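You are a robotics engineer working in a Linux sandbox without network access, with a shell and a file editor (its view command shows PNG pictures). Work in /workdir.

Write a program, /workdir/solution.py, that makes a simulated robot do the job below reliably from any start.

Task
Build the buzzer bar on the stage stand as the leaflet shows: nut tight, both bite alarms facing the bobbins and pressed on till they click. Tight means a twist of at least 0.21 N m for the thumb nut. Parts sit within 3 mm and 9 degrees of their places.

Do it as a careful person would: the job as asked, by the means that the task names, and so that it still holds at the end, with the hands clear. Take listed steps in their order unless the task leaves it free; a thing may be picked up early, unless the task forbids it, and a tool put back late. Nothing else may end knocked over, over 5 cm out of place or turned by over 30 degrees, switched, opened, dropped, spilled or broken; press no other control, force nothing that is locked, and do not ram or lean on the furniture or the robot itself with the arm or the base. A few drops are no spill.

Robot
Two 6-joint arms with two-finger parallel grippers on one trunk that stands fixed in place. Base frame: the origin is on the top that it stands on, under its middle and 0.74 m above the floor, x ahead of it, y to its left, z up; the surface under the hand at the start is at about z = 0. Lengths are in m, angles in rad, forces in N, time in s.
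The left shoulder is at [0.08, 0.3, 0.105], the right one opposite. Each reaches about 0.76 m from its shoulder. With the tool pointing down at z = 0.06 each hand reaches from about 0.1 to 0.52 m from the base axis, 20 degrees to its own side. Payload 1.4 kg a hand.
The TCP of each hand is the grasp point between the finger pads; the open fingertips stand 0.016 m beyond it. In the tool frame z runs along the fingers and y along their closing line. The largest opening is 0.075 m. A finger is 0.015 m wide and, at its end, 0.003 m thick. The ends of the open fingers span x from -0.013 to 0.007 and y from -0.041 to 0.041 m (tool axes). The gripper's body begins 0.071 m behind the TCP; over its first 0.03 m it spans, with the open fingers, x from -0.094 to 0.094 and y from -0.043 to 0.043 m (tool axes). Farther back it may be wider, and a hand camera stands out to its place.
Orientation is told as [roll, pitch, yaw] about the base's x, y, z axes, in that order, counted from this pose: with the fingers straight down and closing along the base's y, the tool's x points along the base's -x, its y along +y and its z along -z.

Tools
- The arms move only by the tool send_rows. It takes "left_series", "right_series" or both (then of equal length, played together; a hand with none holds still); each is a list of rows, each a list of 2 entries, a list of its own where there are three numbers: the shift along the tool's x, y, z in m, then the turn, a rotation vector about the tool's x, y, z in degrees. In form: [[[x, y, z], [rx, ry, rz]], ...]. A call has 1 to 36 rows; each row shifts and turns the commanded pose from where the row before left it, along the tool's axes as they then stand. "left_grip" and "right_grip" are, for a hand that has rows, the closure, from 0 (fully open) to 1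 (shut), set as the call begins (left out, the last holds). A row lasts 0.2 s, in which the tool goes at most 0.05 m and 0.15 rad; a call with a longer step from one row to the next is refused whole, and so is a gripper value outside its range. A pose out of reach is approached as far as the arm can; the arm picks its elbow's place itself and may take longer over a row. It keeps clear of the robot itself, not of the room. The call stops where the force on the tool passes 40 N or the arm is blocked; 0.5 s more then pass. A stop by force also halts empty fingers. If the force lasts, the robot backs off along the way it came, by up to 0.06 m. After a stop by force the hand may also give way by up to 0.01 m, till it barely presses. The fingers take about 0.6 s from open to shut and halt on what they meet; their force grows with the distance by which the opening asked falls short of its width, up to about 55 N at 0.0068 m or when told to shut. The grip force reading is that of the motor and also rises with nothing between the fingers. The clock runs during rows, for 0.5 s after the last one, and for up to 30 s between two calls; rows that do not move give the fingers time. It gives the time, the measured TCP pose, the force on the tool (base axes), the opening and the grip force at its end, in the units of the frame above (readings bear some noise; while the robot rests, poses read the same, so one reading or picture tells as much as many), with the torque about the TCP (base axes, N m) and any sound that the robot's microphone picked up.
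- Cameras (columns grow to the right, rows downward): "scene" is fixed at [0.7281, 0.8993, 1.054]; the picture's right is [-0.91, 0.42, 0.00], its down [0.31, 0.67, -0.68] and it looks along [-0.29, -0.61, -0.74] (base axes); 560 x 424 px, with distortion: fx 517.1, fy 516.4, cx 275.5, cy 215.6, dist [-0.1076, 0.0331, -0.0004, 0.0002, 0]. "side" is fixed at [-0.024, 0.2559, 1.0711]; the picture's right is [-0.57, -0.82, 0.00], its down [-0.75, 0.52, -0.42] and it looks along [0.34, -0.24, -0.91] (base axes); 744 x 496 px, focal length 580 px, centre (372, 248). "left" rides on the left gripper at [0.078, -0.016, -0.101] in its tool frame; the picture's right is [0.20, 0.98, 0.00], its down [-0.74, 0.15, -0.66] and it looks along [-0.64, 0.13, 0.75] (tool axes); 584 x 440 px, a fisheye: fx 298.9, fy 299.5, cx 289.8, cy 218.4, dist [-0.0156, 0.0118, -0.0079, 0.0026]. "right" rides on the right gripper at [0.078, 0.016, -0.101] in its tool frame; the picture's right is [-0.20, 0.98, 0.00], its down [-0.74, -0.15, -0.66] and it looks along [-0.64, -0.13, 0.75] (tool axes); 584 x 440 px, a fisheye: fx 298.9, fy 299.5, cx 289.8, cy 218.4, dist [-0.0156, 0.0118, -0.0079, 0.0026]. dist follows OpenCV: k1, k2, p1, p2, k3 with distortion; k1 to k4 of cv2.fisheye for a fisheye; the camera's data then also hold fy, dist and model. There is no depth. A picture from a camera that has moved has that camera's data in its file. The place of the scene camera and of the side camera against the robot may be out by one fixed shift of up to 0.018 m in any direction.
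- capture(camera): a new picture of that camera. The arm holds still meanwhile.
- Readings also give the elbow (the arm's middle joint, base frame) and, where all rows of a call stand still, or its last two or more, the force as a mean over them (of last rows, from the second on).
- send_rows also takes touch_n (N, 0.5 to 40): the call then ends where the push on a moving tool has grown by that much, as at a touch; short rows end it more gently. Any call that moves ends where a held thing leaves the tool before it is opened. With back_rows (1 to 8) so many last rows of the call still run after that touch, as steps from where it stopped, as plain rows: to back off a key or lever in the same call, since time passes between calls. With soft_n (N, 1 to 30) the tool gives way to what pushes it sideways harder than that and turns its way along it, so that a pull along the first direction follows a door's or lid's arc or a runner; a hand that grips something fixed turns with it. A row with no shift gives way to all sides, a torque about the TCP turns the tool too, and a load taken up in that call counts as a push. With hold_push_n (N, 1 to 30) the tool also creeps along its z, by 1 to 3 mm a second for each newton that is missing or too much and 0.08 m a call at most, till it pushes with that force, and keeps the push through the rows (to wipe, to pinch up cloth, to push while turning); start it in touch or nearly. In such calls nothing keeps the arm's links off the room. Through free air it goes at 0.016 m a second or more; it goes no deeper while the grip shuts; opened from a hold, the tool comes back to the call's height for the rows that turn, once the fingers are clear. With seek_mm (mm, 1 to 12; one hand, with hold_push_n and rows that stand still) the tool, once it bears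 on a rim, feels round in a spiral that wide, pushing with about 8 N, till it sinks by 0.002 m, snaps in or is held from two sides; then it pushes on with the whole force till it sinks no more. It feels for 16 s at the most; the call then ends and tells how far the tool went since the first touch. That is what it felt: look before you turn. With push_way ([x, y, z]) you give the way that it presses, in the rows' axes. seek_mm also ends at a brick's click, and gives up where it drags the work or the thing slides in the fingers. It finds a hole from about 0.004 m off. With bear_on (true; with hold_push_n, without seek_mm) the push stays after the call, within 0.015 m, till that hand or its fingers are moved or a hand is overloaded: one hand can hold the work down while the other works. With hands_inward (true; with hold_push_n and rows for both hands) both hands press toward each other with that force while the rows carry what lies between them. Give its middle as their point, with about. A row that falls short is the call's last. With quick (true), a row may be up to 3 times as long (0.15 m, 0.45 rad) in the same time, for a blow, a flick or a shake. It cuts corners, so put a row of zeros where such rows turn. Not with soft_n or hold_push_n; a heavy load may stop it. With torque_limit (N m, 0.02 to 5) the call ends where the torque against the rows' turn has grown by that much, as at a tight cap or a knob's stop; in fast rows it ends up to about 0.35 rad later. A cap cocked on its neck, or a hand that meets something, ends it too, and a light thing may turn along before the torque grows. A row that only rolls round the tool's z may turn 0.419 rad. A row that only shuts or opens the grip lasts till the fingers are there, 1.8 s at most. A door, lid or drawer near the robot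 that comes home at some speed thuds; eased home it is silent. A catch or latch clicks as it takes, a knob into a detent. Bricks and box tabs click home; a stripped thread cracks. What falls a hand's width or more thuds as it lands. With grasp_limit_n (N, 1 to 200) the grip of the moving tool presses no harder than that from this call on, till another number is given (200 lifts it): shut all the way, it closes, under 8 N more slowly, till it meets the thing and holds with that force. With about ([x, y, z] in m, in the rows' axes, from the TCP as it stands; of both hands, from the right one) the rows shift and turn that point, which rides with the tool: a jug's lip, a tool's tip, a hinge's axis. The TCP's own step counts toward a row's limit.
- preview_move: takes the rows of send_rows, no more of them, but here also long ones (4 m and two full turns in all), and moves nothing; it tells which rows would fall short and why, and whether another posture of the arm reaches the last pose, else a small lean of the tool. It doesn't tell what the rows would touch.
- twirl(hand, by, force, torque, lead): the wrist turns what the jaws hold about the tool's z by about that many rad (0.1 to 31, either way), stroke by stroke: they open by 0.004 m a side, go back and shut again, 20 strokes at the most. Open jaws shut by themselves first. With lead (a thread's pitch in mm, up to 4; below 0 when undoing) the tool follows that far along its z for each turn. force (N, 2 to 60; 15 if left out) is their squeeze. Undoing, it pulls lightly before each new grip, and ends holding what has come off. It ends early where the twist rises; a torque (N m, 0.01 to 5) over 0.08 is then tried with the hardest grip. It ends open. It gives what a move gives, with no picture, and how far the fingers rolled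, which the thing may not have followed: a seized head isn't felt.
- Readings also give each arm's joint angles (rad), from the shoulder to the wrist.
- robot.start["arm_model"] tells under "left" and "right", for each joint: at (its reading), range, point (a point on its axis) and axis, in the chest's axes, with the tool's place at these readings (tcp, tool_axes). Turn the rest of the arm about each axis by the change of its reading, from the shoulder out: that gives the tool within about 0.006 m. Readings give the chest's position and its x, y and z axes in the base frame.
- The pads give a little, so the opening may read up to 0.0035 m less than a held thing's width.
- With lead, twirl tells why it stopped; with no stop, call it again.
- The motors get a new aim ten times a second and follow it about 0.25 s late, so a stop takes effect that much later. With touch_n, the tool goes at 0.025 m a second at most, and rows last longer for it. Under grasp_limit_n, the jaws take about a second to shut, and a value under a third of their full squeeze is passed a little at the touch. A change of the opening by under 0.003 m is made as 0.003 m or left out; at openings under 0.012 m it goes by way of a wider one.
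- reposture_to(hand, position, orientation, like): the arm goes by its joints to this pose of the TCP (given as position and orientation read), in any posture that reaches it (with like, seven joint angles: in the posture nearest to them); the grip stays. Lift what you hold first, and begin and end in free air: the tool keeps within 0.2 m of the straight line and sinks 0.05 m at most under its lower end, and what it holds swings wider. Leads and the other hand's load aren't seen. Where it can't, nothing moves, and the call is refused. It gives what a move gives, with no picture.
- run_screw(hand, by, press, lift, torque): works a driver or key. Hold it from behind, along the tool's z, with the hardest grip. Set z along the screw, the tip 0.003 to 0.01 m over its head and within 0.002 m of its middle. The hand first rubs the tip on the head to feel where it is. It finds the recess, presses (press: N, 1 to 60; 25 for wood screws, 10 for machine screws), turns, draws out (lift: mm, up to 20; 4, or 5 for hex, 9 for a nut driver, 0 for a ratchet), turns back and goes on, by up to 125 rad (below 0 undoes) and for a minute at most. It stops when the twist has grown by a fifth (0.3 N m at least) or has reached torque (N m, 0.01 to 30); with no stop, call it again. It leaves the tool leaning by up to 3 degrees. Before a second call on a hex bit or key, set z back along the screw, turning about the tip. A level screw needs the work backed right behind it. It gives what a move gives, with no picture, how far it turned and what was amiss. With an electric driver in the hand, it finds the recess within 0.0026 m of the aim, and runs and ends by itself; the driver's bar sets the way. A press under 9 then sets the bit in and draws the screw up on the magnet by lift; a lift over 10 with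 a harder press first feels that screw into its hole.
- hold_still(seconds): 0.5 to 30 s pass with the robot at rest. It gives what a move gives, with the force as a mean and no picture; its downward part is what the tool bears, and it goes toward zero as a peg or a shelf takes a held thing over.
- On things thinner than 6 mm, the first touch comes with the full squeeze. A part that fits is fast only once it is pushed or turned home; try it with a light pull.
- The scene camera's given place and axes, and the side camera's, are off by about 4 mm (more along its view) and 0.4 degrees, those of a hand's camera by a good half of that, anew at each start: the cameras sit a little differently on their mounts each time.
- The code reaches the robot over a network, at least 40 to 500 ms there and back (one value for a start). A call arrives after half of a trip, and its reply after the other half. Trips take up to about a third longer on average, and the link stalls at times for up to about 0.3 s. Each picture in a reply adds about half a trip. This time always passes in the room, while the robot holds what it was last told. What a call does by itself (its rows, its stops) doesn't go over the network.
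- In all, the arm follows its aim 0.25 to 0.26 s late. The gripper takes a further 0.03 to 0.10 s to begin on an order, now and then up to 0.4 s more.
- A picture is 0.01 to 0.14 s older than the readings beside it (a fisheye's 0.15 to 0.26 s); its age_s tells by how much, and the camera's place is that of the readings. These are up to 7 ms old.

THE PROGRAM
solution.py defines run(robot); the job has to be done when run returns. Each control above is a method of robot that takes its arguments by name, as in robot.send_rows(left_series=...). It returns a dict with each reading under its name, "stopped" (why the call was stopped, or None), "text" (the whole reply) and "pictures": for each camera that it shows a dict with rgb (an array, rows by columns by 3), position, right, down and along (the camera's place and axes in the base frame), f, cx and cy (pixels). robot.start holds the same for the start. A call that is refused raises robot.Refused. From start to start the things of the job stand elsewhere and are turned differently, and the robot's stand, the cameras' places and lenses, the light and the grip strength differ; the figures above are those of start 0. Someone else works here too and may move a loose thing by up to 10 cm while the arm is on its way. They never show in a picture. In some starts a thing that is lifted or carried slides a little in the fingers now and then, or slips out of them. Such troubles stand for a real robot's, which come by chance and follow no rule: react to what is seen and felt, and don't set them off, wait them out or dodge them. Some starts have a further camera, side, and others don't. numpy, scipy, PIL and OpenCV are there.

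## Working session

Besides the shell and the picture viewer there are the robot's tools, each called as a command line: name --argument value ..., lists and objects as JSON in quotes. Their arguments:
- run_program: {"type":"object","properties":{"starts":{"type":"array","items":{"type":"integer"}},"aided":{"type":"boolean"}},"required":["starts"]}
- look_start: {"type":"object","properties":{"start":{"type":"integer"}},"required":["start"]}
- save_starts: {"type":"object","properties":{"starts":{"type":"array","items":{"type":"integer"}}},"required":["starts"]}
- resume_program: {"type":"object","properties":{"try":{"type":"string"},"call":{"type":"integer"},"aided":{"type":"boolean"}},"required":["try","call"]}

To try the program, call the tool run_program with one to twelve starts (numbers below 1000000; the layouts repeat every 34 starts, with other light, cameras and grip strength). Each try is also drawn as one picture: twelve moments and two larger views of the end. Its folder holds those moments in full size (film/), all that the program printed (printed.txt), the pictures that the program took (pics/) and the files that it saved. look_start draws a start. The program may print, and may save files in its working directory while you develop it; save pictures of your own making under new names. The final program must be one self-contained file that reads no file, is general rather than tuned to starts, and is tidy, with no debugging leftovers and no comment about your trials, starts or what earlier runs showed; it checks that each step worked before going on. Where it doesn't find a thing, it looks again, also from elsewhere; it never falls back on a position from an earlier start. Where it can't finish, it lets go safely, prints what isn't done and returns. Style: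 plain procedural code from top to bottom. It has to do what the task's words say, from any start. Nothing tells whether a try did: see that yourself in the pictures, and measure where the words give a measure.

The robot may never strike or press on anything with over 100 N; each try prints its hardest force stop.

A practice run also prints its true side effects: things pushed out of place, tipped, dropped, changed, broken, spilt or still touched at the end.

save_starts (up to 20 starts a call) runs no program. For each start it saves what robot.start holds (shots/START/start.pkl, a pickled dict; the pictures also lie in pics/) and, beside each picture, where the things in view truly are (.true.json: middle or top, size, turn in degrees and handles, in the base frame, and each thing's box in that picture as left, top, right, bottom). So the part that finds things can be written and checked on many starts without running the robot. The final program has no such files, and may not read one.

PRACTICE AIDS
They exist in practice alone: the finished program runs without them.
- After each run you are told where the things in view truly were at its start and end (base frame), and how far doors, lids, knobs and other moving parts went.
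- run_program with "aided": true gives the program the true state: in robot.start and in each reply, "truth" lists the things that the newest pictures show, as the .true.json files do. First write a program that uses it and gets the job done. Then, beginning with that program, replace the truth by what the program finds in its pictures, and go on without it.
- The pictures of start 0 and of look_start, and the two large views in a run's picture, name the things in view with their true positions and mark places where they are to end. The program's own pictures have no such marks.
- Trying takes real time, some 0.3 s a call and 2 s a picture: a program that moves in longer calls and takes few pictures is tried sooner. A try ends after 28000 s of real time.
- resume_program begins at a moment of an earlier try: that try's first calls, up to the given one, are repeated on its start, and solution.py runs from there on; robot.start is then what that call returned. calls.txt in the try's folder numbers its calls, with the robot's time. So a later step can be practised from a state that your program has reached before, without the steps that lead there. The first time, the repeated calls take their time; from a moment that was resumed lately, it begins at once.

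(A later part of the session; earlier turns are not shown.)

```bash
cd /workdir; cat src/f_motion.py src/g_look.py src/h_track.py
```

```text
# ---------------------------------------------------------------- keeping clear

FAR = 0.05
WIDE = 0.02
PARKED = np.array([0.25, -0.5, 1.65, 1.4, 0.0, 0.0])


def hulls(bodies):
    """The hulls of (shape, pose, padding) triples, gathered in one frame."""
    corners, walls, pads = [], [], []
    for shape, pose, pad in bodies:
        corners.append(carry(pose, shape["corners"]))
        walls.append((shape["walls"] * [1, 1, 1, -1]) @ inv(pose))
        pads.append(np.full(len(shape["radius"]), pad))
    return dict(corners=np.vstack(corners), walls=np.vstack(walls), pads=np.concatenate(pads))


def joined(*scenes):
    return {key: np.concatenate([scene[key] for scene in scenes]) for key in scenes[0]}


def gaps(shape, poses, scene):
    """For each pose of a shape, a lower bound on its distance from the hulls of a scene, up to FAR."""
    walls, least = scene["walls"], np.full(len(poses), FAR)
    middles = carry(poses, shape["middle"]).astype(np.float32)
    heights = (middles.reshape(-1, 3) @ walls[:, k, :3].T.astype(np.float32) + walls[:, k, 3].astype(np.float32)
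               for k in range(6))
    apart = functools.reduce(np.maximum, heights).reshape(len(poses), -1, len(walls))
    which, own, other = np.nonzero(apart < shape["radius"][:, None] + scene["pads"] + FAR)
    planes = walls[other] @ poses[which]
    first = (planes[..., :3] @ shape["corners"][own].transpose(0, 2, 1)).min(2) + planes[..., 3]
    planes = (shape["walls"][own] * [1, 1, 1, -1]) @ inv(poses)[which]
    second = (planes[..., :3] @ scene["corners"][other].transpose(0, 2, 1)).min(2) + planes[..., 3]
    np.minimum.at(least, which, np.maximum(first.max(1), second.max(1)) - scene["pads"][other])
    return least


def heights(shape, poses):
    return (poses[:, 2, :3] @ shape["points"].T).min(1) + poses[:, 2, 3]


OWN_ARM = hulls([(LINKS[1], np.eye(4), 0.01), (LINKS[0], np.eye(4), 0.01)])
UNSEEN = {"leaflet": model([block("table", 330, 900, -700, 600, 0, 270, edges=False)]),
          "ears": model([block("table", 0, 900, -700, 700, 0, 120, edges=False)])}


def scene_for(world, arm, without=(), other_arm=True, more=()):
    """All that an arm has to keep clear of, with room left for the tall things that are not found yet."""
    bodies = [(FIXTURES, np.eye(4), 0.0), *more]
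    for thing in world["things"]:
        if thing["pose"] is None:
            bodies += [(UNSEEN[thing["name"]], np.eye(4), 0.0)] if thing["name"] in UNSEEN else []
        elif thing["name"] == "leaflet":
            bodies += [(shape, thing["pose"], 0.008) for shape in (thing["shape"], WALL)]
        elif thing["holder"] != arm["hand"] and not any(thing is other for other in without):
            bodies.append((thing["shape"], pose_of(world, thing), 0.0))
    for other in world["arms"].values():
        if other is not arm and other_arm:
            bodies += [(shape, pose, 0.025) for shape, pose in arm_bodies(other)]
    return hulls(bodies)


def room(arm, q, scene, opening=None, load=None, floor=0.002):
    """How much room is left round the arm, and round a (shape, pose) that it carries, at joint readings (n, 6).
    For the fingers and the load, the table counts as lying lower by the floor."""
    bodies = arm_bodies(arm, q, opening)
    upper_arm, tool = inv(bodies[1][1]), bodies[-1][1]
    least = [gaps(shape, poses, scene) - 0.008 for shape, poses in bodies[2:5]]
    for shape, poses in bodies[5:] + ([(load[0], tool @ load[1])] if load else []):
        least += [gaps(shape, poses, scene), heights(shape, poses) + floor, gaps(shape, upper_arm @ poses, OWN_ARM)]
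    outward = (inv(bodies[0][1]) @ bodies[4][1])[:, 0, 3]
    return np.min(least + [heights(*bodies[3]), heights(*bodies[7]), outward - 0.05], axis=0)


def load_of(arm):
    return (arm["load"]["shape"], arm["load"]["pose"]) if arm["load"] else None


def hand_points(arm, q):
    return carry(tool_at(arm["hand"], q), [[0, 0, 0.02], [0.09, 0, -0.1], [-0.1, 0, -0.07]])


def travel(arm, q):
    """How far the hand has swept at each of a row of joint readings."""
    return np.r_[0, np.cumsum(np.linalg.norm(np.diff(hand_points(arm, q), axis=0), axis=2).max(1))]


def through(arm, corners):
    """Joint readings at small steps along straight lines through the corners."""
    legs = [np.linspace(a, b, 2 + int(travel(arm, np.linspace(a, b, 6))[-1] / 0.012))[1:] for a, b in zip(corners, corners[1:])]
    return np.vstack([corners[0]] + legs)


def waypoints(world, arm, starts, wild):
    """For each of some joint readings, others with the hand raised, drawn back or tucked in, the more at random the wilder."""
    rng, count, tools = world["rng"], len(starts), tool_at(arm["hand"], starts)
    ways = unit(UP - rng.uniform(0, 1.5, (count, 1)) * tools[:, :3, 2]) + rng.normal(size=(count, 3)) * 0.5 * wild
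    tools[:, :3, 3] += ways * rng.uniform(0.02, 0.12 + 0.2 * wild, (count, 1))
    q = joints_for(arm["hand"], tools)[0]
    q[::2, 1:] += (PARKED + [0, -0.1, -0.2, 0, 0, 0] - q[::2])[:, 1:] * rng.uniform(0.3, 1, (count // 2, 1)) * (wild > 0)
    q += rng.normal(size=(count, 6)) * [0.5, 0.2, 0.2, 0.2, 0.3, 0.5] * wild * rng.uniform(size=(count, 1))
    return np.clip(q, JOINT_LOW + 0.05, JOINT_HIGH - 0.05)


def route(world, arm, goal, scene, opening):
    """A free way through the joints' space, grown from both ends; None if none is found.
    Away from its ends it keeps a wide berth, and a narrower one only where nothing else is found."""
    rng, ends = world["rng"], np.array([arm["q"], goal])
    spare = room(arm, ends, scene, opening, load_of(arm))

    def passable(legs, care):
        ways = [through(arm, leg) for leg in legs]
        q = np.vstack(ways)
        away = np.linalg.norm(hand_points(arm, q)[:, None] - hand_points(arm, ends), axis=-1).max(-1)
        needed = np.minimum((spare + 0.2 * np.maximum(away - 0.02, 0)).min(1) - 0.002, WIDE)
        free = room(arm, q, scene, opening, load_of(arm)) >= np.minimum(needed, care * needed)
        return np.minimum.reduceat(free, np.cumsum([0] + [len(way) for way in ways[:-1]]))

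    trees, tried = ([[ends[0]]], [[ends[1]]]), set()
    for stage in range(14):
        care = min(1.0, 1.3 - stage / 14)
        pairs = [pair for pair in itertools.product(*(range(len(tree)) for tree in trees)) if pair not in tried]
        paths = {(a, b): np.array(trees[0][a] + trees[1][b][::-1]) for a, b in pairs}
        pairs.sort(key=lambda pair: np.abs(np.diff(paths[pair], axis=0)).max(1).sum() * rng.uniform(1, 1 + stage / 4))
        tried.update(pairs[:40])
        free = passable([np.array([trees[0][a][-1], trees[1][b][-1]]) for a, b in pairs[:40]], care) if pairs else []
        if any(free):
            return through(arm, paths[pairs[np.argmax(free)]])
        for tree in trees:
            stems = [tree[k] for k in rng.integers(len(tree), size=12)]
            tips = waypoints(world, arm, np.array([stem[-1] for stem in stems]), min(stage / 4, 1))
            free = passable([np.array([stem[-1], tip]) for stem, tip in zip(stems, tips)], care)
            tree += [stem + [tip] for stem, tip, good in zip(stems, tips, free) if good]
    return None


# ---------------------------------------------------------------- moving

STILL = [[0, 0, 0], [0, 0, 0]]


def take_reply(world, reply):
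    world["reply"] = reply
    world["clicked"] |= any(word in str(reply.get("heard")) for word in ("snap", "click"))
    for hand, arm in world["arms"].items():
        note_pose(world, arm, read_pose(reply, hand))
        arm["opening"] = reply[hand + "_grip_width"]
    return reply


def halted(reply):
    return bool(reply["stopped"]) or any("out of reach" in key for key in reply)


def send(world, arm, aims, opening=None, rest=1, **more):
    """Commands the tool through these poses, as they are read. Tells whether it went all the way."""
    rows = []
    for aim in aims:
        step = to_step(inv(arm["aim"]) @ aim)
        for left in range(1 + int(max(np.linalg.norm(step[:3]) / 0.049, np.linalg.norm(step[3:]) / 0.147)), 0, -1):
            step = to_step(inv(arm["aim"]) @ aim) / left
            rows.append([np.round(step[:3], 4).tolist(), np.round(step[3:] / DEG, 1).tolist()])
            arm["aim"] = arm["aim"] @ from_step(np.r_[rows[-1][0], np.radians(rows[-1][1])])
    rows += [STILL] * rest
    if opening is not None:
        more[arm["hand"] + "_grip"] = float(np.clip(1 - opening / OPEN, 0, 1))
    for first in range(0, len(rows), 36):
        reply = take_reply(world, world["robot"].send_rows(**{arm["hand"] + "_series": rows[first:first + 36]}, **more))
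        if halted(reply):
            arm.update(aim=arm["read"], offset=np.zeros(6))
            LOG("HALT", reply["stopped"], [reply[key] for key in reply if "out of reach" in key], reply[arm["hand"] + "_ft_force"])
            return False
    return True


def follow(world, arm, way, left, opening=None):
    """Sends a way in rows that are the shorter, the less room there is."""
    tools = tool_at(arm["hand"], way)
    turns = Rotation.from_matrix((inv(tools[:-1]) @ tools[1:])[:, :3, :3]).magnitude()
    shares = np.max([np.linalg.norm(np.diff(tools[:, :3, 3], axis=0), axis=1) / 0.047, turns / 0.14,
                     np.diff(travel(arm, way)) / (0.014 + np.maximum(left[1:], 0))], axis=0)
    time = np.r_[0, np.cumsum(shares)]
    ticks = np.linspace(0, time[-1], 2 + int(time[-1]))[1:]
    q = np.stack([np.interp(ticks, time, column) for column in way.T], -1)
    arm["offset"] = np.zeros(6)
    return send(world, arm, tool_at(arm["hand"], q), opening, rest=2)


def go(world, arm, goal, opening=None):
    """Moves an arm to joint readings through free air. It sets its opening at the start or, if that is cramped, at the end."""
    scene = scene_for(world, arm)
    if opening is not None and room(arm, arm["q"][None], scene, opening)[0] < 0.004:
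        return go(world, arm, goal) and send(world, arm, [], opening)
    way = route(world, arm, goal, scene, opening)
    LOG("go", arm["hand"], None if way is None else travel(arm, way)[-1])
    return way is not None and follow(world, arm, way, room(arm, way, scene, opening, load_of(arm)), opening)


def glide(world, arm, tool, trim=0.0, pace=0.005, rest=1, **more):
    """Moves the tool straight to a true pose. The trim is the share of the present gap between command and reading
    that the command makes up for from now on."""
    arm["offset"] = arm["offset"] + trim * (to_step(inv(arm["read"]) @ arm["aim"]) - arm["offset"])
    q = np.clip(joints_to(arm, tool)[0], JOINT_LOW + 0.005, JOINT_HIGH - 0.005)
    step = to_step(inv(arm["aim"]) @ tool_at(arm["hand"], q) @ from_step(arm["offset"]))
    count = 1 + int(max(np.linalg.norm(step[:3]), 0.06 * np.linalg.norm(step[3:])) / pace)
    return send(world, arm, [arm["aim"] @ from_step(step * (k + 1) / count) for k in range(count)], rest=rest, **more)


# ---------------------------------------------------------------- choosing where to look from

CELLS = np.array([(x, y, 0.01) for x in np.arange(0, 0.75, 0.035) for y in np.arange(-0.56, 0.65, 0.035)])


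def robot_bodies(world):
    return [(FIXTURES, np.eye(4))] + [body for arm in world["arms"].values() for body in arm_bodies(arm)]


def view_from(world, arm, picture):
    """Prepares a hand camera's picture that was taken where the arm now stands."""
    note_pose(world, arm, camera_pose(picture) @ inv(arm["mount"]))
    camera = camera_of(arm)
    view = make_view(picture, camera, robot_bodies(world))
    view.update(arm=arm, twist=arm_twist(world, arm, camera_of))
    return view


def snap(world, arm):
    return view_from(world, arm, world["robot"].capture(camera=arm["hand"])["pictures"][arm["hand"]])


def sight_mask(world, arm):
    """Where in its pictures a hand camera sees past its own open fingers."""
    if "mask" not in arm:
        picture = world["robot"].start["pictures"][arm["hand"]]
        free = make_view(picture, arm["mount"], hand_bodies(arm["hand"], np.eye(4), OPEN))["free"]
        arm.update(picture=picture, mask=cv2.erode(np.float32(free > 1), np.ones((25, 25))))
    return arm["picture"], arm["mask"]


def sharpness(world, arm, cameras, points, enough, slope=0.65):
    """How well each camera pose shows each point, from 0 to 1; nearer than a distance or steeper than a slope adds nothing."""
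    picture, mask = sight_mask(world, arm)
    at = carry(inv(cameras), points).astype(np.float32)
    distance = np.linalg.norm(at, axis=-1)
    steep = np.clip((cameras[:, None, 2, 3] - points[:, 2]) / distance / slope, 0, 1)
    return sample(mask, project(picture, at)) * np.minimum(enough / distance, 1) ** 2 * steep


def blockers_for(world, arm):
    """The bodies that can stand in the way of an arm's camera, besides its own."""
    bodies = [(t["shape"], pose_of(world, t)) for t in world["things"] if t["pose"] is not None and not t["holder"]]
    return bodies + arm_bodies(partner(world, arm)) + [(FIXTURES, np.eye(4))]


def unhidden(world, arm, camera, points):
    """Which of the points no other thing hides from a camera."""
    toward = points - camera[:3, 3]
    return cast(blockers_for(world, arm), camera[:3, 3], unit(toward))[0] > np.linalg.norm(toward, axis=1) - 0.05


def viewpoints(world, arm, points, worth, distances, count=1500):
    """Random joint readings from which a hand camera sees some of the points."""
    rng = world["rng"]
    picture, mask = sight_mask(world, arm)
    targets = points[rng.choice(len(points), count, p=worth / worth.sum())]
    toward = targets - arm_base(arm["hand"])
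    tools = (rot_z(np.arctan2(toward[:, 1], toward[:, 0])) @ rot_y(math.pi - rng.uniform(-0.2, 1.0, count))
             @ rot_x(rng.normal(0, 0.35, count)) @ rot_z(rng.uniform(-2, 2, count)))
    cameras = tools @ lens_of(arm)
    pixels = np.argwhere(mask[:, 120:-120] > 0)[:, ::-1] + [120.0, 0]
    rays = rays_of(picture, pixels[rng.integers(len(pixels), size=count)]) * rng.uniform(*distances, (count, 1))
    tools[:, :3, 3] = targets - np.einsum("nij,nj->ni", cameras[:, :3, :3], rays) - cameras[:, :3, 3]
    q, margin = joints_to(arm, tools)
    return q[margin > 0.08]


def go_look(world, arms, points, gain, distances):
    """Takes one of the arms to where it sees best. The gain tells what a view of the points, as sharp as given, is worth."""
    offers = []
    for arm in arms:
        q = viewpoints(world, arm, points, gain(np.ones(len(points))) + 1e-9, distances)
        if len(q):
            cameras = frames_of(arm, q)[6] @ lens_of(arm)
            sharp = sharpness(world, arm, cameras, points, distances[0])
            effort = 1 + 0.1 * np.abs(q - arm["q"]).max(1)
            best = np.argsort(-gain(sharp).sum(1) / effort)[:200]
            best = best[room(arm, q[best], scene_for(world, arm), OPEN) > WIDE][:8]
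            offers += [(gain(sharp[k] * unhidden(world, arm, cameras[k], points)).sum() / effort[k], arm, q[k]) for k in best]
    for worth, arm, q in sorted(offers, key=lambda offer: -offer[0])[:4]:
        if worth > 0 and go(world, arm, q, OPEN):
            return arm
    return None


def rise(world, arm):
    """Lifts a hand straight up from where it stands at the start, and draws it in high above the things."""
    tool = tool_at(arm["hand"], arm["q"])
    swing = rot_z(arm["q"][0])
    lean = [shift(*tool[:3, 3] + UP * up) @ swing @ rot_y(-pitch) @ inv(swing) @ shift(*-tool[:3, 3]) @ tool
            for up, pitch in ((0.03, 0.08), (0.07, 0.25), (0.13, 0.45))]
    corners = [arm["q"], *joints_for(arm["hand"], np.array(lean))[0]]
    corners += [np.r_[arm["q"][0], PARKED[1:]], parked(arm)]
    way = through(arm, corners)
    return follow(world, arm, way, np.full(len(way), 0.03), OPEN)


def parked(arm):
    return PARKED * [-SIDE[arm["hand"]], 1, 1, 1, 1, 1]


def scene_beside(world, arm, tools):
    """All that the other arm has to keep clear of while this one goes to some tool poses."""
    bodies = [(shape, pose, 0.01) for q in joints_to(arm, np.array(tools))[0] for shape, pose in arm_bodies(arm, q)]
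    return joined(scene_for(world, partner(world, arm), other_arm=False), hulls(bodies))


def make_way(world, arm, tools):
    """Parks the other arm where it leaves room for this one at some tool poses."""
    other = partner(world, arm)
    spots = np.array([np.r_[swing * SIDE[other["hand"]], PARKED[1:]] for swing in (0.7, 1.1, 0.3, 1.5, -0.1, -0.5)])
    spare = room(other, spots, scene_beside(world, arm, tools))
    for k in np.argsort(0.002 * np.abs(spots[:, 0] - other["q"][0]) - np.minimum(spare, 0.04))[:4]:
        if np.abs(spots[k] - other["q"]).max() < 0.06 or go(world, other, spots[k]):
            return True
    return False


def watch(world, arm, tools):
    """Takes the other arm to where it sees this one's load from the side, and leaves room for it at some tool poses."""
    other, thing, rng = partner(world, arm), arm["load"], world["rng"]
    pose, edges, scene = pose_of(world, thing), thing["shape"]["at"], scene_beside(world, arm, tools)
    points = carry(pose, edges[np.linspace(0, len(edges) - 1, 24).astype(int)])
    bodies = blockers_for(world, other)
    q = np.vstack([other["q"], viewpoints(world, other, points, np.ones(len(points)), (0.17, 0.45), 4000)])
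    for scale in (0.0, 0.3, 0.2, 0.1):
        q = np.vstack([q] + [q + rng.normal(size=q.shape) * scale for _ in range(30 if scale else 0)])
        q = q[np.minimum(q - JOINT_LOW, JOINT_HIGH - q).min(1) > 0.08]
        q = q[room(other, q, scene, OPEN) > 0.025]
        if not len(q):
            return False
        cameras = frames_of(other, q)[6] @ lens_of(other)
        eyes = cameras[:, :3, 3]
        free = np.array([cast(bodies, point, unit(eyes - point))[0] > np.linalg.norm(eyes - point, axis=1) for point in points]).T
        across = np.cross(unit(pose[:3, 3] - eyes), unit(pose[:3, 3] - camera_of(arm)[:3, 3]))
        worth = (sharpness(world, other, cameras, points, 0.18, 0.3) * free).mean(1) * free.mean(1) * (across ** 2).sum(1)
        best = np.argsort(-worth / (1 + 0.2 * np.abs(q - other["q"]).max(1)))[:30]
        q, worth = q[best], worth[best]
    LOG("watch", worth[0], free[best[0]].mean(), np.linalg.norm(across[best[0]]), np.linalg.norm(eyes[best[0]] - pose[:3, 3]))
    return any(worth[k] > 0.04 and go(world, other, q[k], OPEN) for k in range(0, len(q), 14))


# ---------------------------------------------------------------- keeping track of things that are known

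def others_before(world, camera, thing):
    return [(other["shape"], inv(camera) @ pose_of(world, other)) for other in world["things"]
            if other["sure"] and other is not thing]


def showing(world, view, thing):
    """Which share of a thing lies in the free part of a picture, and how large it looks (pixels)."""
    at = carry(inv(camera_of(view["arm"])) @ pose_of(world, thing), thing["shape"]["at"][::7])
    pixels = project(view["picture"], at)
    free = sample(view["free"], pixels) > np.linalg.norm(at, axis=1)
    return free.mean(), np.ptp(pixels[free], axis=0).max() if free.any() else 0.0


def measure(world, view, shape, pose, twist, others, slack):
    """Fits a model to a picture, as far from its pose as the filter allows, and prepares the filter's lesson."""
    camera = camera_of(view["arm"])
    local = inv(camera) @ pose
    rows = adjoint(inv(camera @ shift(*local[:3, 3]))) @ (twist - view["twist"])
    middle = carry(local, [shape["centre"]])[0]
    pixel = np.linalg.norm(middle) / view["picture"]["f"]
    blur = 0.35 * pixel / shape["size"]
    noise = np.diag([0.3 * pixel + slack[0]] * 3 + [blur + slack[1]] * 3) ** 2
    noise[:3, :3] += (blur ** 2 + slack[2] ** 2) * np.outer(middle, middle)
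    lever = adjoint(shift(*middle - local[:3, 3]))
    noise = lever @ noise @ lever.T
    root = root_of(rows @ world["cov"] @ rows.T + noise)
    fit = fit_model(view, shape, local, others, root, world["rng"])
    if fit:
        whiten = np.linalg.inv(root)
        soften = np.linalg.inv(3 * np.eye(6) + fit["facts"] @ whiten @ noise @ whiten.T)
        fit.update(lesson=(whiten @ rows, soften @ fit["facts"], soften @ fit["pull"]))
    return fit


def sight(world, view, thing):
    others = others_before(world, camera_of(view["arm"]), thing)
    fit = measure(world, view, thing["shape"], pose_of(world, thing), twist_of(world, thing), others, thing["slack"])
    if fit:
        fit["agreement"], fit["colour"] = agreement(view, thing["shape"], fit["pose"], others)
    return fit


def check_fingers(world, view):
    """Learns how the camera sits on the hand, from where it sees the open fingers."""
    arm = view["arm"]
    whole = dict(view, free=np.full_like(view["free"], 9))
    fit = measure(world, whole, OPEN_TIPS, tool_of(arm), arm_twist(world, arm, tool_of), [], (0.0, DEG, 0.0))
    if fit and fit["share"] > 0.4:
        learn(world, *fit["lesson"])
    return fit
```

```bash
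cd /workdir; cat src/i_find.py src/j_grips.py src/k_steps.py
```

```text
# ---------------------------------------------------------------- finding things whose place is not known

BEARINGS = 16
ELEVATIONS = np.array([25, 42, 60, 80]) * DEG
INSIDE, AROUND = 44, 28


def likenesses(name, rest):
    """From each of many directions: points that show on a thing lying this way, points just round it, and their paints."""
    sort = KINDS[name]
    if ("likeness", rest) not in sort:
        shape, pose, rng, sets = sort["shape"], sort["rests"][rest], np.random.default_rng(0), []
        middle = carry(pose, [shape["centre"]])[0]
        grid = np.linspace(-1, 1, 64) * (1.1 * shape["size"] + 0.008)
        flat = np.stack(np.meshgrid(grid, grid), -1).reshape(-1, 2)
        for elevation, bearing in itertools.product(ELEVATIONS, np.arange(BEARINGS) * 2 * math.pi / BEARINGS):
            axes = (rot_z(bearing) @ rot_y(-elevation))[:3, :3]
            eye = middle + axes[:, 0] * (0.3 + shape["size"])
            rays = unit(middle + flat @ axes[:, 1:].T - eye)
            depth, paint, _ = cast([(shape, pose)], eye, rays)
            away, (rows, columns) = distance_transform_edt(paint.reshape(64, 64) == 0, grid[1] - grid[0], return_indices=True)
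            depth = depth.reshape(64, 64)[rows, columns].ravel()
            chance = (paint > 0) * np.bincount(paint)[paint] ** -0.5
            ring = np.flatnonzero(np.abs(away.ravel() - 0.003 - 0.06 * shape["size"]) < 0.035 * shape["size"] + 0.001)
            order = np.argsort(paint, kind="stable")
            chosen = order[np.searchsorted(np.cumsum(chance[order]) / chance.sum(), (np.arange(INSIDE) + 0.5) / INSIDE)]
            chosen = np.r_[chosen, rng.choice(ring, AROUND, replace=False)]
            sets.append(np.c_[eye + rays[chosen] * depth[chosen, None], paint[chosen]])
        sort["likeness", rest] = np.array(sets, np.float32)
    return sort["likeness", rest]


def likeness_for(sets, eye, places):
    """For a thing at each of some places (x, y, yaw), the set of points for the direction that it is seen from."""
    toward = eye[:2] - places[:, :2]
    bearing = np.round((np.arctan2(toward[:, 1], toward[:, 0]) - places[:, 2]) * BEARINGS / (2 * math.pi)).astype(int)
    elevation = np.abs(np.arctan2(eye[2] - sets[..., 2].mean(), np.hypot(*toward.T))[:, None] - ELEVATIONS).argmin(1)
    return sets[elevation * BEARINGS + bearing % BEARINGS]


def rate_places(view, camera, sets, clues, places):
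    points = likeness_for(sets, camera[:3, 3], places)
    poses = rot_z(places[:, 2])
    poses[:, :2, 3] = places[:, :2]
    pixels = project(view["picture"], carry((inv(camera) @ poses).astype(np.float32), points[..., :3]))
    columns, rows = np.moveaxis(np.clip(pixels + 0.5, 0, np.array(clues.shape[:0:-1]) - 1).astype(int), -1, 0)
    marks = clues[points[..., 3].astype(int), rows, columns]
    return 0.62 * marks[:, :INSIDE].mean(1) + 0.38 * marks[:, INSIDE:].mean(1)


def on_bench(places, name):
    reach = np.min([np.linalg.norm(places[:, :2] - arm_base(hand)[:2], axis=1) for hand in HANDS], axis=0)
    if name == "leaflet":
        return (reach < 0.8) & (places[:, 0] > 0.3) & (np.sin(places[:, 2]) < -0.2)
    return (reach < 0.72) & (places[:, 0] > -0.04) & (np.abs(places[:, 1]) < 0.72)


def candidates(world, view, clues, name, rest):
    """The most likely places (x, y, yaw) of a sort of thing in a picture, from random tries that are then refined."""
    rng, camera, sets, size = world["rng"], camera_of(view["arm"]), likenesses(name, rest), KINDS[name]["shape"]["size"]
    tries = []
    for paint in np.unique(sets[..., :INSIDE, 3]).astype(int):
        marked = cv2.blur(np.float32(clues[paint] > 0.5), (31, 31))
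        rows, columns = np.nonzero((clues[paint] > 0.5) & view["bench"])
        if len(rows):
            chance = 1 / (marked[rows, columns] + 0.05) ** 1.5
            some = rng.choice(len(rows), min(6000 if name == "arm" else 1500, 40 * len(rows)), p=chance / chance.sum())
            ways = rays_of(view["picture"], np.c_[columns[some], rows[some]].astype(float)) @ camera[:3, :3].T
            points = sets[:, :INSIDE][sets[:, :INSIDE, 3] == paint]
            points, yaws = points[rng.integers(len(points), size=len(some))], rng.uniform(-math.pi, math.pi, len(some))
            hits = camera[:3, 3] + ways * ((points[:, 2] - camera[2, 3]) / np.minimum(ways[:, 2], -1e-3))[:, None]
            tries.append(np.c_[hits[:, :2] - np.einsum("nij,nj->ni", rot_z(yaws)[:, :2, :2], points[:, :2]), yaws])
    places = np.vstack(tries + [np.zeros((0, 3))])
    for scale, keep in ((0.16, 24), (0.09, 12), (0.05, 6), (0.03, 4), (0, 4)):
        places = places[on_bench(places, name)]
        if not len(places):
            return []
        marks, best = rate_places(view, camera, sets, clues, places), []
        for k in np.argsort(-marks)[:300]:
            apart = np.linalg.norm(places[best, :2] - places[k, :2], axis=1) / size
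            apart += np.abs(wrap(places[best, 2] - places[k, 2], 2 * math.pi / KINDS[name]["turns"]))
            if len(best) < keep and (apart > 0.7).all():
                best.append(k)
        found = [(marks[k], places[k]) for k in best]
        jitter = rng.normal(size=(len(best), 50, 3)) * [scale * size, scale * size, 2 * scale]
        places = (places[best, None] + jitter * (np.arange(50) > 0)[:, None]).reshape(-1, 3)
    return found


def lay(world, thing, rest, place, twist, eye, spread):
    """Sets a thing on the table at a place (x, y, yaw). It shares the doubt of a frame, as seen from an eye."""
    pose = level(*place[:2], 0, place[2]) @ thing["rests"][rest]
    foot = shift(*carry(pose, [thing["shape"]["centre"]])[0])
    slide = adjoint(inv(foot)) @ twist
    ray = foot[:3, 3] - eye
    slide[:3] -= np.outer(ray / ray[2], slide[2])
    slide[3:5] = 0
    lean = (2.5 * MM, 6 * DEG) if rest else (0.2 * MM, 0.3 * DEG)
    put(world, thing, pose, np.array([spread, spread, lean[0], lean[1], lean[1] / 2, 7 * DEG]), foot @ rot_z(place[2]),
        adjoint(foot) @ slide)


def try_place(world, view, name, rest, place):
    """Fits the model at a likely place, with the spare thing of the filter standing in for it."""
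    probe = world["probe"]
    probe.update(KINDS[name])
    lay(world, probe, rest, place, view["twist"], camera_of(view["arm"])[:3, 3], 0.002 + 0.06 * probe["shape"]["size"])
    return sight(world, view, probe)


def clues_left(world, view):
    """The evidence for each paint in the pixels that neither the robot nor a known thing accounts for."""
    camera = camera_of(view["arm"])
    taken = np.uint8(view["free"] < 1)
    for shape, pose in others_before(world, camera, None):
        for corners in carry(pose, shape["corners"]):
            if corners[:, 2].min() > 0:
                edges = (corners[:, None] + np.linspace(0, 1, 5)[:, None, None, None] * (corners - corners[:, None])).reshape(-1, 3)
                cv2.fillConvexPoly(taken, cv2.convexHull(np.int32(project(view["picture"], edges))), 1)
    ways = pixel_rays(view["picture"], 4) @ camera[:3, :3].T
    ground = camera[:2, 3] + ways[..., :2] * (camera[2, 3] / np.maximum(-ways[..., 2:], 1e-3))
    near = np.uint8(np.linalg.norm(ground - [0.36, 0.05], axis=-1) < 0.7)
    view["bench"] = cv2.resize(near, taken.shape[::-1], interpolation=cv2.INTER_NEAREST) > 0
    return evidence(view) * (cv2.dilate(taken, np.ones((3, 3))) == 0)


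def clear_sight(name, mark, fit):
    """Whether a fit is good enough to tell a thing from scratch."""
    sort = KINDS[name]
    if fit is None or fit["seen"] < 0.65 or fit["length"] < 45:
        return False
    if fit["colour"] < 0.2 and np.isin(sort["shape"]["paint"], (RED, BLUE)).any():
        return False
    return fit["share"] - sort["clear"] + 0.3 * min(mark - 0.55, 0.2) + 0.3 * min(fit["agreement"] - 0.5, 0) > 0


def overlaps(world, shape, pose):
    bodies = [(thing["shape"], pose_of(world, thing), 0.0) for thing in world["things"] if thing["sure"]]
    return gaps(shape, pose[None], hulls(bodies + [(FIXTURES, np.eye(4), 0.0)]))[0] < -0.008


def best_offer(world, view, clues, name):
    """The way of lying and the place that show a thing of this sort most clearly in a picture, if any does."""
    offers, sort = [], KINDS[name]
    for rest in range(len(sort["rests"])):
        for mark, place in candidates(world, view, clues, name, rest):
            fit = try_place(world, view, name, rest, place) if mark > 0.33 else None
            if clear_sight(name, mark, fit) and not overlaps(world, sort["shape"], camera_of(view["arm"]) @ fit["pose"]):
                offers.append((mark + fit["share"] - 0.06 * (rest >= sort["steady"]), rest, place, fit, world["probe"]["pose"], world["cov"].copy()))
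    return max(offers, key=lambda offer: offer[0], default=None)


def discover(world, view):
    """Looks in a picture for the things whose place is unknown or in doubt, the large ones first."""
    probe, clues = world["probe"], None
    for name in KINDS:
        lost = [thing for thing in named(world, name) if not thing["sure"] and not thing["holder"]]
        while lost:
            clues = clues_left(world, view) if clues is None else clues
            offer = best_offer(world, view, clues, name)
            if offer is None:
                break
            _, rest, place, fit, probe["pose"], world["cov"] = offer
            learn(world, *fit["lesson"])
            lost.sort(key=lambda thing: 0.15 if thing["pose"] is None else np.linalg.norm(thing["pose"][:2, 3] - place[:2]))
            thing, clues = lost.pop(0), None
            put(world, thing, probe["pose"], np.zeros(6), np.eye(4), twist_of(world, probe))
            thing.update(sights=worth_of(fit), last=world["looks"])
            LOG("found", name, rest, place, offer[0], fit)


def worth_of(fit):
    """How much a sight counts toward being certain of a thing."""
    return fit["seen"] * min(1.0, (0.28 / np.linalg.norm(fit["pose"][:3, 3])) ** 2)


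def merit_of(thing, fit):
    """About zero for a clear sight, far below where the thing is not there."""
    return fit["share"] - thing["clear"] + 0.15 * (min(fit["agreement"], 0.7) - 0.5) + min(fit["colour"], 0)


def wider_sight(world, view, thing, fit):
    """A better fit than the given one, if giving the thing more play brings one; the filter then keeps that play."""
    cov, strained = world["cov"].copy(), np.linalg.norm(fit["step"]) > 4.5
    loosen(world, thing, *play_of(thing, 3.5))
    wider = sight(world, view, thing)
    if wider and merit_of(thing, wider) > max(merit_of(thing, fit) + (-0.01 if strained else 0.07), -0.2):
        LOG("   shifted", thing["name"], fit)
        return wider
    world["cov"] = cov
    return None


def follow_thing(world, view, thing):
    """Checks a thing in a picture that should show it. A hand's camera learns nothing new from a load that sits as before."""
    part, size = showing(world, view, thing)
    fit = sight(world, view, thing) if part > 0.15 and size > 12 else None
    if fit is None:
        return
    arm, known, wider = view["arm"], thing["sure"] and thing["sights"] > 2, None
    fixed = known and thing["name"] in ("leaflet", "stand")
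    if thing["sure"] and not fixed and part > 0.35:
        if thing["holder"] or merit_of(thing, fit) < -0.1 or np.linalg.norm(fit["step"]) > 4.5:
            wider = wider_sight(world, view, thing, fit)
    fit = wider or fit
    merit, least = merit_of(thing, fit), -0.33 if known else -0.2 if thing["sure"] else -0.03
    if merit > (least if part > 0.5 else least / 2) and (part > 0.25 or known):
        if wider or arm["load"] is not thing or not arm["studied"]:
            learn(world, *fit["lesson"])
        arm["studied"] = arm["studied"] or arm["load"] is thing
        thing.update(sure=True, sights=thing["sights"] + worth_of(fit), last=world["looks"])
    elif part > 0.6 and fit["seen"] > 0.6 and fit["length"] > 40:
        thing["sure"] = bool(fixed or thing["holder"] or thing["seat"])
    LOG("   seen" if just_seen(world, thing) else "   vague", thing["name"], thing["sure"], part, size, merit, fit)


def play_of(thing, scale):
    """How far, along and about which axes, a thing can shift where it is: in the fingers, on a post or on the table."""
    if thing["holder"]:
        return scale * np.r_[np.array([1.5, 0.2, 1.5]) * MM, np.array([0.6, 4, 0.6]) * DEG], shift(0, 0, 0.008)
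    if thing["seat"]:
        return scale * np.r_[np.array([0.15, 0.15, 0.5]) * MM, np.array([0.7, 0.7, 1]) * DEG], thing["pose"]
    return scale * np.r_[np.array([1.5, 1.5, 0.05]) * MM, np.array([0.1, 0.1, 3]) * DEG], shift(*thing["pose"][:3, 3])


def look(world, arm):
    """Takes a picture, checks all the things that it should show, and looks in it for those that are missing."""
    view = snap(world, arm)
    world["looks"] += 1
    LOG("look", world["looks"], arm["hand"])
    if arm["opening"] > OPEN - 0.001 and arm["checks"] < 5:
        check_fingers(world, view)
        arm["checks"] += 1
    for thing in sorted(world["things"], key=lambda thing: -thing["sights"]):
        if thing["pose"] is not None:
            follow_thing(world, view, thing)
    discover(world, view)
    LOGVIEW(world, view)


def just_seen(world, thing):
    return thing["last"] == world["looks"]


def chances(world, missing):
    """For each cell of the table, how likely it is that one of the missing things lies there."""
    stand, leaflet = named(world, "stand")[0], named(world, "leaflet")[0]
    odds = 1.0 * (np.linalg.norm(CELLS[:, :2] - [0.34, 0.06], axis=1) < 0.45)
    if leaflet["sure"]:
        x, y, _ = carry(inv(leaflet["pose"]), CELLS).T
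        across, depth = (0.48, 0.62) if stand["sure"] else (0.35, 0.5)
        x = x - (inv(leaflet["pose"]) @ stand["pose"])[0, 3] if stand["sure"] else x
        odds = np.exp(-(x / across) ** 4 - (y / depth) ** 8) * ((y < -0.11) | ((y < 0) & (np.abs(x) > 0.22)))
    odds = odds * on_bench(CELLS, "stand")
    return sum(odds if thing["pose"] is None else
               0.1 * odds + 3 * np.exp(-(np.linalg.norm(CELLS[:, :2] - thing["pose"][:2, 3], axis=1) / 0.12) ** 4) for thing in missing)


def survey(world, wanted, views):
    """Looks from place after place till the wanted things are found and each is seen well. Tells whether they are."""
    seen, arms = np.zeros(len(CELLS)), [arm for arm in world["arms"].values() if not arm["load"]]
    for count in range(views):
        missing = [thing for thing in wanted if not thing["sure"]]
        vague = [thing for thing in wanted if thing["sure"] and thing["sights"] < 1.5 and thing["name"] != "leaflet"]
        distances = (0.27, 0.4) if count < 9 and any(thing["pose"] is None for thing in missing) else (0.2, 0.3)
        if missing and not (vague and count > 6 and count % 3 == 0):
            odds = chances(world, missing)
            arm = go_look(world, arms, CELLS, lambda sharp: np.maximum(sharp - seen, 0) * odds, distances)
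        elif vague:
            middles = np.array([carry(thing["pose"], [thing["shape"]["centre"]])[0] for thing in vague])
            arm = go_look(world, arms, middles, lambda sharp: sharp ** 2, (0.22, 0.3))
        else:
            break
        if arm:
            look(world, arm)
            camera = camera_of(arm)
            sharp = sharpness(world, arm, camera[None], CELLS, distances[0])[0] * unhidden(world, arm, camera, CELLS)
            seen = 0.95 * (seen + (1 - seen) * sharp)
    return all(thing["sure"] for thing in wanted)


# ---------------------------------------------------------------- ways to hold the things

def grips(point, width, yaws, pitches, effort, seats=True, depth=3, askew=((0, 0),)):
    """Tool poses in a thing's frame that pinch it at a point (mm), from above or pitched about the closing line,
    which lies along y at yaw 0. The point lies at a depth past the TCP, or as deep as the table lets it.
    Askew grips are off the square by turns about the tool's x and z. Grips that don't seat only bring a thing nearer."""
    found = []
    for yaw, pitch, (lean, twist) in itertools.product(*(np.array(angles) * DEG for angles in (yaws, pitches, askew))):
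        sin, cos = math.sin(pitch), math.cos(pitch)
        low = 16 - (point[2] - 1.2 - 5.3 * abs(sin)) / cos if cos > 0.3 else 0
        pad = shift(-5 * sin * MM * (low > depth), 0, -max(low, depth) * MM)
        found.append(dict(pose=level(*np.array(point) * MM, yaw) @ rot_y(-pitch) @ DOWN @ rot_x(lean) @ rot_z(twist) @ pad,
                          width=width * MM * (1 + 0.4 * math.hypot(lean, twist)), seats=seats, askew=math.hypot(lean, twist),
                          effort=effort + (1.0 if low > depth else 0.6) * sin ** 2 + 6 * math.hypot(lean, twist)))
    return found


def all_grips():
    leaning, round_about, across = range(-45, 46, 5), range(-140, 141, 7), (90, 270)
    bar = grips((0, 0, 6.4), 28.6, (0, 180), leaning, 0)
    for s in (-1, 1):
        bar += grips((85 * s, -30, 30), 9.8, across, leaning[::2], 1.5, False)
        bar += grips((40 * s, -12.4, 6.4), 12.8, (-27.7 * s, 180 - 27.7 * s), leaning[::2], 0.5, False)
    arm = grips((0, 0, 3.4), 25.6, across, leaning, 0) + grips((0, -30, 3.4), 9.4, across, leaning[::2], 0.5, False)
    arm += grips((0, -58, 3.4), 18.8, [y + a for y in across for a in (-45, -22, 0, 22, 45)], leaning[::2], 0.8, False)
    arm += [grip for x in (-13, 13) for grip in grips((x, 0, 3.4), 25.6, (0, 180), leaning[::2], 2.0, False)]
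    ears = [grip for z in (40, 65, 90) for grip in grips((0, 24, z), 41.2, across, range(-56, 57, 7), z / 200)]
    for s in (-1, 1):
        ears += grips((18 * s, 24, 80), 5.2, (0, 180), range(-56, 57, 14), 1.5, False)
    alarm = [grip for z in (28, 40, 52) for grip in grips((0, 0, z), 41.4, across, round_about, abs(z - 40) / 100)]
    alarm += [grip for z in (24, 40, 56) for grip in grips((0, 6, z), 41.4, across, round_about[::2], 0.5, False, 10)]
    alarm += grips((0, 2, 7), 21.4, across, round_about[::2], 1.2, False, 10)
    alarm += grips((0, 5, 40), 41.4, across, range(-135, 136, 15), 0.3, False, 10,
                   [(a * k, b * k) for a in (-12, 0, 12) for b in (-12, 0, 12) for k in (1, 1.8) if a or b])
    bobbin = grips((0, 0, 17), 19.2, (0,), round_about, 0)
    return {"bar": bar, "arm": arm, "ears": ears, "nut": grips((0, 0, 6.5), 29.4, (0,), leaning, 0),
            "red alarm": alarm, "blue alarm": alarm, "red bobbin": bobbin, "blue bobbin": bobbin}


GRIPS = all_grips()
STAND_OFF = 0.04
LIFT = 0.02
REGRIP = 1.2
SITE = model([block("table", -125, 125, -115, 45, 0, 100, edges=False)])
SLACKS = (0.022, 0.014, 0.009)


def twins(thing, poses):
    return poses[..., None, :, :] @ rot_z(np.arange(thing["turns"]) * 2 * math.pi / thing["turns"])


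def backed(tools, distance):
    """Tool poses drawn back from a grip, half along the fingers and half upward."""
    out = tools.copy()
    out[..., :3, 3] += distance * unit(UP - tools[..., :3, 2])
    return out


def lifted(poses, height):
    return shift(0, 0, height) @ poses


def strains(arm, thing, choice, poses, rise):
    """How hard it is for an arm to hold a thing, to lift it by so much and to draw back empty:
    for each of some poses that differ only in place and yaw, for each of their twins, and for each of a choice of grips."""
    tools = twins(thing, poses)[:, :, None] @ np.array([grip["pose"] for grip in choice])
    first, costs = tools[0].reshape(-1, 4, 4), np.full(tools.shape[:3], np.inf)
    lowest = np.min([heights(FINGERS[1], first), heights(PALMS[arm["hand"]], first) - 0.008], axis=0)
    open_to = np.broadcast_to((lowest > -0.001).reshape(tools.shape[1:3]), costs.shape)
    tools = tools[open_to]
    margin = np.min([joints_to(arm, at)[1] for at in (tools, backed(tools, STAND_OFF), lifted(tools, rise))], axis=0)
    costs[open_to] = np.where(margin > 0.05, 0.03 / np.maximum(margin - 0.02, 0.01), np.inf)
    return costs


def elbow_room(arm, others, thing, pose, grip, rise):
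    """The room round a hand that takes or leaves a thing at a pose, and the opening that leaves the most.
    What lies just under the fingertips only has to stay untouched."""
    tool = pose @ grip["pose"]
    around = joined(others, hulls([(thing["shape"], lifted(pose, 0.005), -0.005)]))
    empty = joints_to(arm, np.array([tool] + [backed(lifted(tool, 0.005), d) for d in np.linspace(0, STAND_OFF, 4)]))[0]
    full = joints_to(arm, np.array([tool, lifted(tool, 0.005), lifted(tool, rise / 2), lifted(tool, rise)]))[0]

    def least(q, scene, opening):
        spare = room(arm, q, scene, opening, floor=np.r_[0.001, [FAR] * (len(q) - 1)])
        return spare[1:].min() if spare[0] > (-0.002 if thing["holder"] else 0.0003) else -1

    best = (-1, OPEN)
    for slack in SLACKS:
        if slack / 2 + 0.004 > best[0]:
            best = max(best, (min(least(empty, around, grip["width"] + slack), slack / 2 + 0.004), grip["width"] + slack))
    return best[0] > 0 and min(best[0], least(full, others, grip["width"])), best[1]


def setbacks(arm, thing, tools):
    """A cost for tool poses like those in which an arm has failed with a thing."""
    costs = np.zeros(len(tools))
    for hand, failed in thing["failures"]:
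        between = inv(failed) @ tools
        alike = (np.linalg.norm(between[:, :3, 3], axis=1) < 0.03) & (np.trace(between, axis1=1, axis2=2) > 3.85)
        costs += 0.4 * alike * (hand == arm["hand"])
    return costs


def holds(world, thing, pose, rise, seating=False, more=()):
    """For each arm and grip, or for those that hold it now, the best way to hold a thing at a pose or at one of its twins."""
    found, arms, choice = [], list(world["arms"].values()), GRIPS[thing["name"]]
    if thing["holder"]:
        arms = [world["arms"][thing["holder"]]]
        choice = [dict(arms[0]["grip"], pose=inv(thing["pose"]), effort=0)]
    for arm in arms:
        others = scene_for(world, arm, [thing], other_arm=False, more=more)
        for grip, costs in zip(choice, strains(arm, thing, choice, pose[None], rise)[0].T):
            costs = costs + setbacks(arm, thing, twins(thing, pose) @ grip["pose"])
            best = dict(cost=np.inf, arm=arm, grip=grip)
            for k in np.argsort(costs)[:12]:
                if costs[k] < best["cost"] - 0.25 and (grip["seats"] or not seating):
                    spare, opening = elbow_room(arm, others, thing, twins(thing, pose)[k], grip, rise)
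                    cost = costs[k] + 0.002 / (spare - 0.001) - 0.14 if spare > 0.002 else np.inf
                    if cost < best["cost"]:
                        best.update(cost=cost, pose=twins(thing, pose)[k], opening=opening)
            found.append(best)
    return found


def costs_of(found):
    return np.array([hold["cost"] + hold["grip"]["effort"] / 2 for hold in found])


def free_places(world, thing, rest):
    """Random poses in which a thing would rest on the table near the stand, as clear of all else as can be had."""
    rng, stand, count = world["rng"], named(world, "stand")[0]["pose"], 1500 if thing["turns"] == 1 else 300
    poses = rot_z(rng.uniform(-math.pi, math.pi, count))
    spots = np.c_[rng.uniform(-0.4, 0.4, count), rng.uniform(-0.3, 0.12, count), np.zeros(count)]
    poses[:, :2, 3] = carry(stand, spots)[:, :2]
    poses = poses[(poses[:, 0, 3] > 0.1) & (np.abs(poses[:, 1, 3]) < 0.42)] @ thing["rests"][rest]
    spare = gaps(thing["shape"], poses, scene_for(world, world["arms"]["left"], [thing], False, [(SITE, stand, 0.0)]))
    return poses[spare >= min(0.03, np.percentile(spare, 94))]


def plan_for(world, thing, goal, rise, aside=False):
    """The next move on a thing's way to its seat: straight there, or to a place where it can be gripped anew.
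    Gives how to take it, how to leave it, and whether that is at the seat."""
    takes, leaves = holds(world, thing, thing["pose"], LIFT), holds(world, thing, goal, rise, True)
    before, after = costs_of(takes), costs_of(leaves)
    if aside:
        after = np.minimum(after, 5)
    k = np.argmin(before + after)
    bound = np.inf if aside else before[k] + after[k]
    best = (takes[k], leaves[k], True) if bound < np.inf else None
    if bound < REGRIP + 0.8:
        return best
    places = [free_places(world, thing, rest) for rest in range(thing["steady"])]
    there = np.vstack([np.hstack([strains(arm, thing, GRIPS[thing["name"]], poses, LIFT).min(1) for arm in world["arms"].values()])
                       for poses in places]) + [hold["grip"]["effort"] / 2 for hold in takes]
    holding = after
    for _ in range(3):
        onward = (there + holding).min(1) + REGRIP
        holding = np.minimum(after, (there + onward[:, None]).min(0))
    totals, places = (there + before).min(1) + onward, np.vstack(places)
    for p in np.argsort(totals)[:8]:
        if totals[p] < bound - 0.3:
            drops = holds(world, thing, places[p], LIFT)
            first, second = before + costs_of(drops), holding + costs_of(drops)
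            k = np.argmin(first)
            if first[k] + second.min() + REGRIP < bound:
                bound, best = first[k] + second.min() + REGRIP, (takes[k], drops[k], False)
    return best


# ---------------------------------------------------------------- the leaflet's steps
# Each: the part, the step whose part bears it, its place on that part, how far above that the post ends,
# and how far above it the part stops till it is turned or pressed home (mm).

STEPS = [
    ("bar", None, (0, 0, 62), 29, 0),
    ("nut", None, (0, 0, 76), 15, 8),
    ("arm", 0, (-85, -30, 14), 30, 0),
    ("arm", 0, (85, -30, 14), 30, 0),
    ("ears", 0, (-85, -30, 22.3), 21.7, 1),
    ("ears", 0, (85, -30, 22.3), 21.7, 1),
    ("red alarm", 0, (-85, -30, 30.4), 13.6, 3),
    ("blue alarm", 0, (85, -30, 30.4), 13.6, 3),
    ("red bobbin", 2, (0, -58, 8), 20, 0),
    ("blue bobbin", 3, (0, -58, 8), 20, 0),
]
HOVER = 0.014
```

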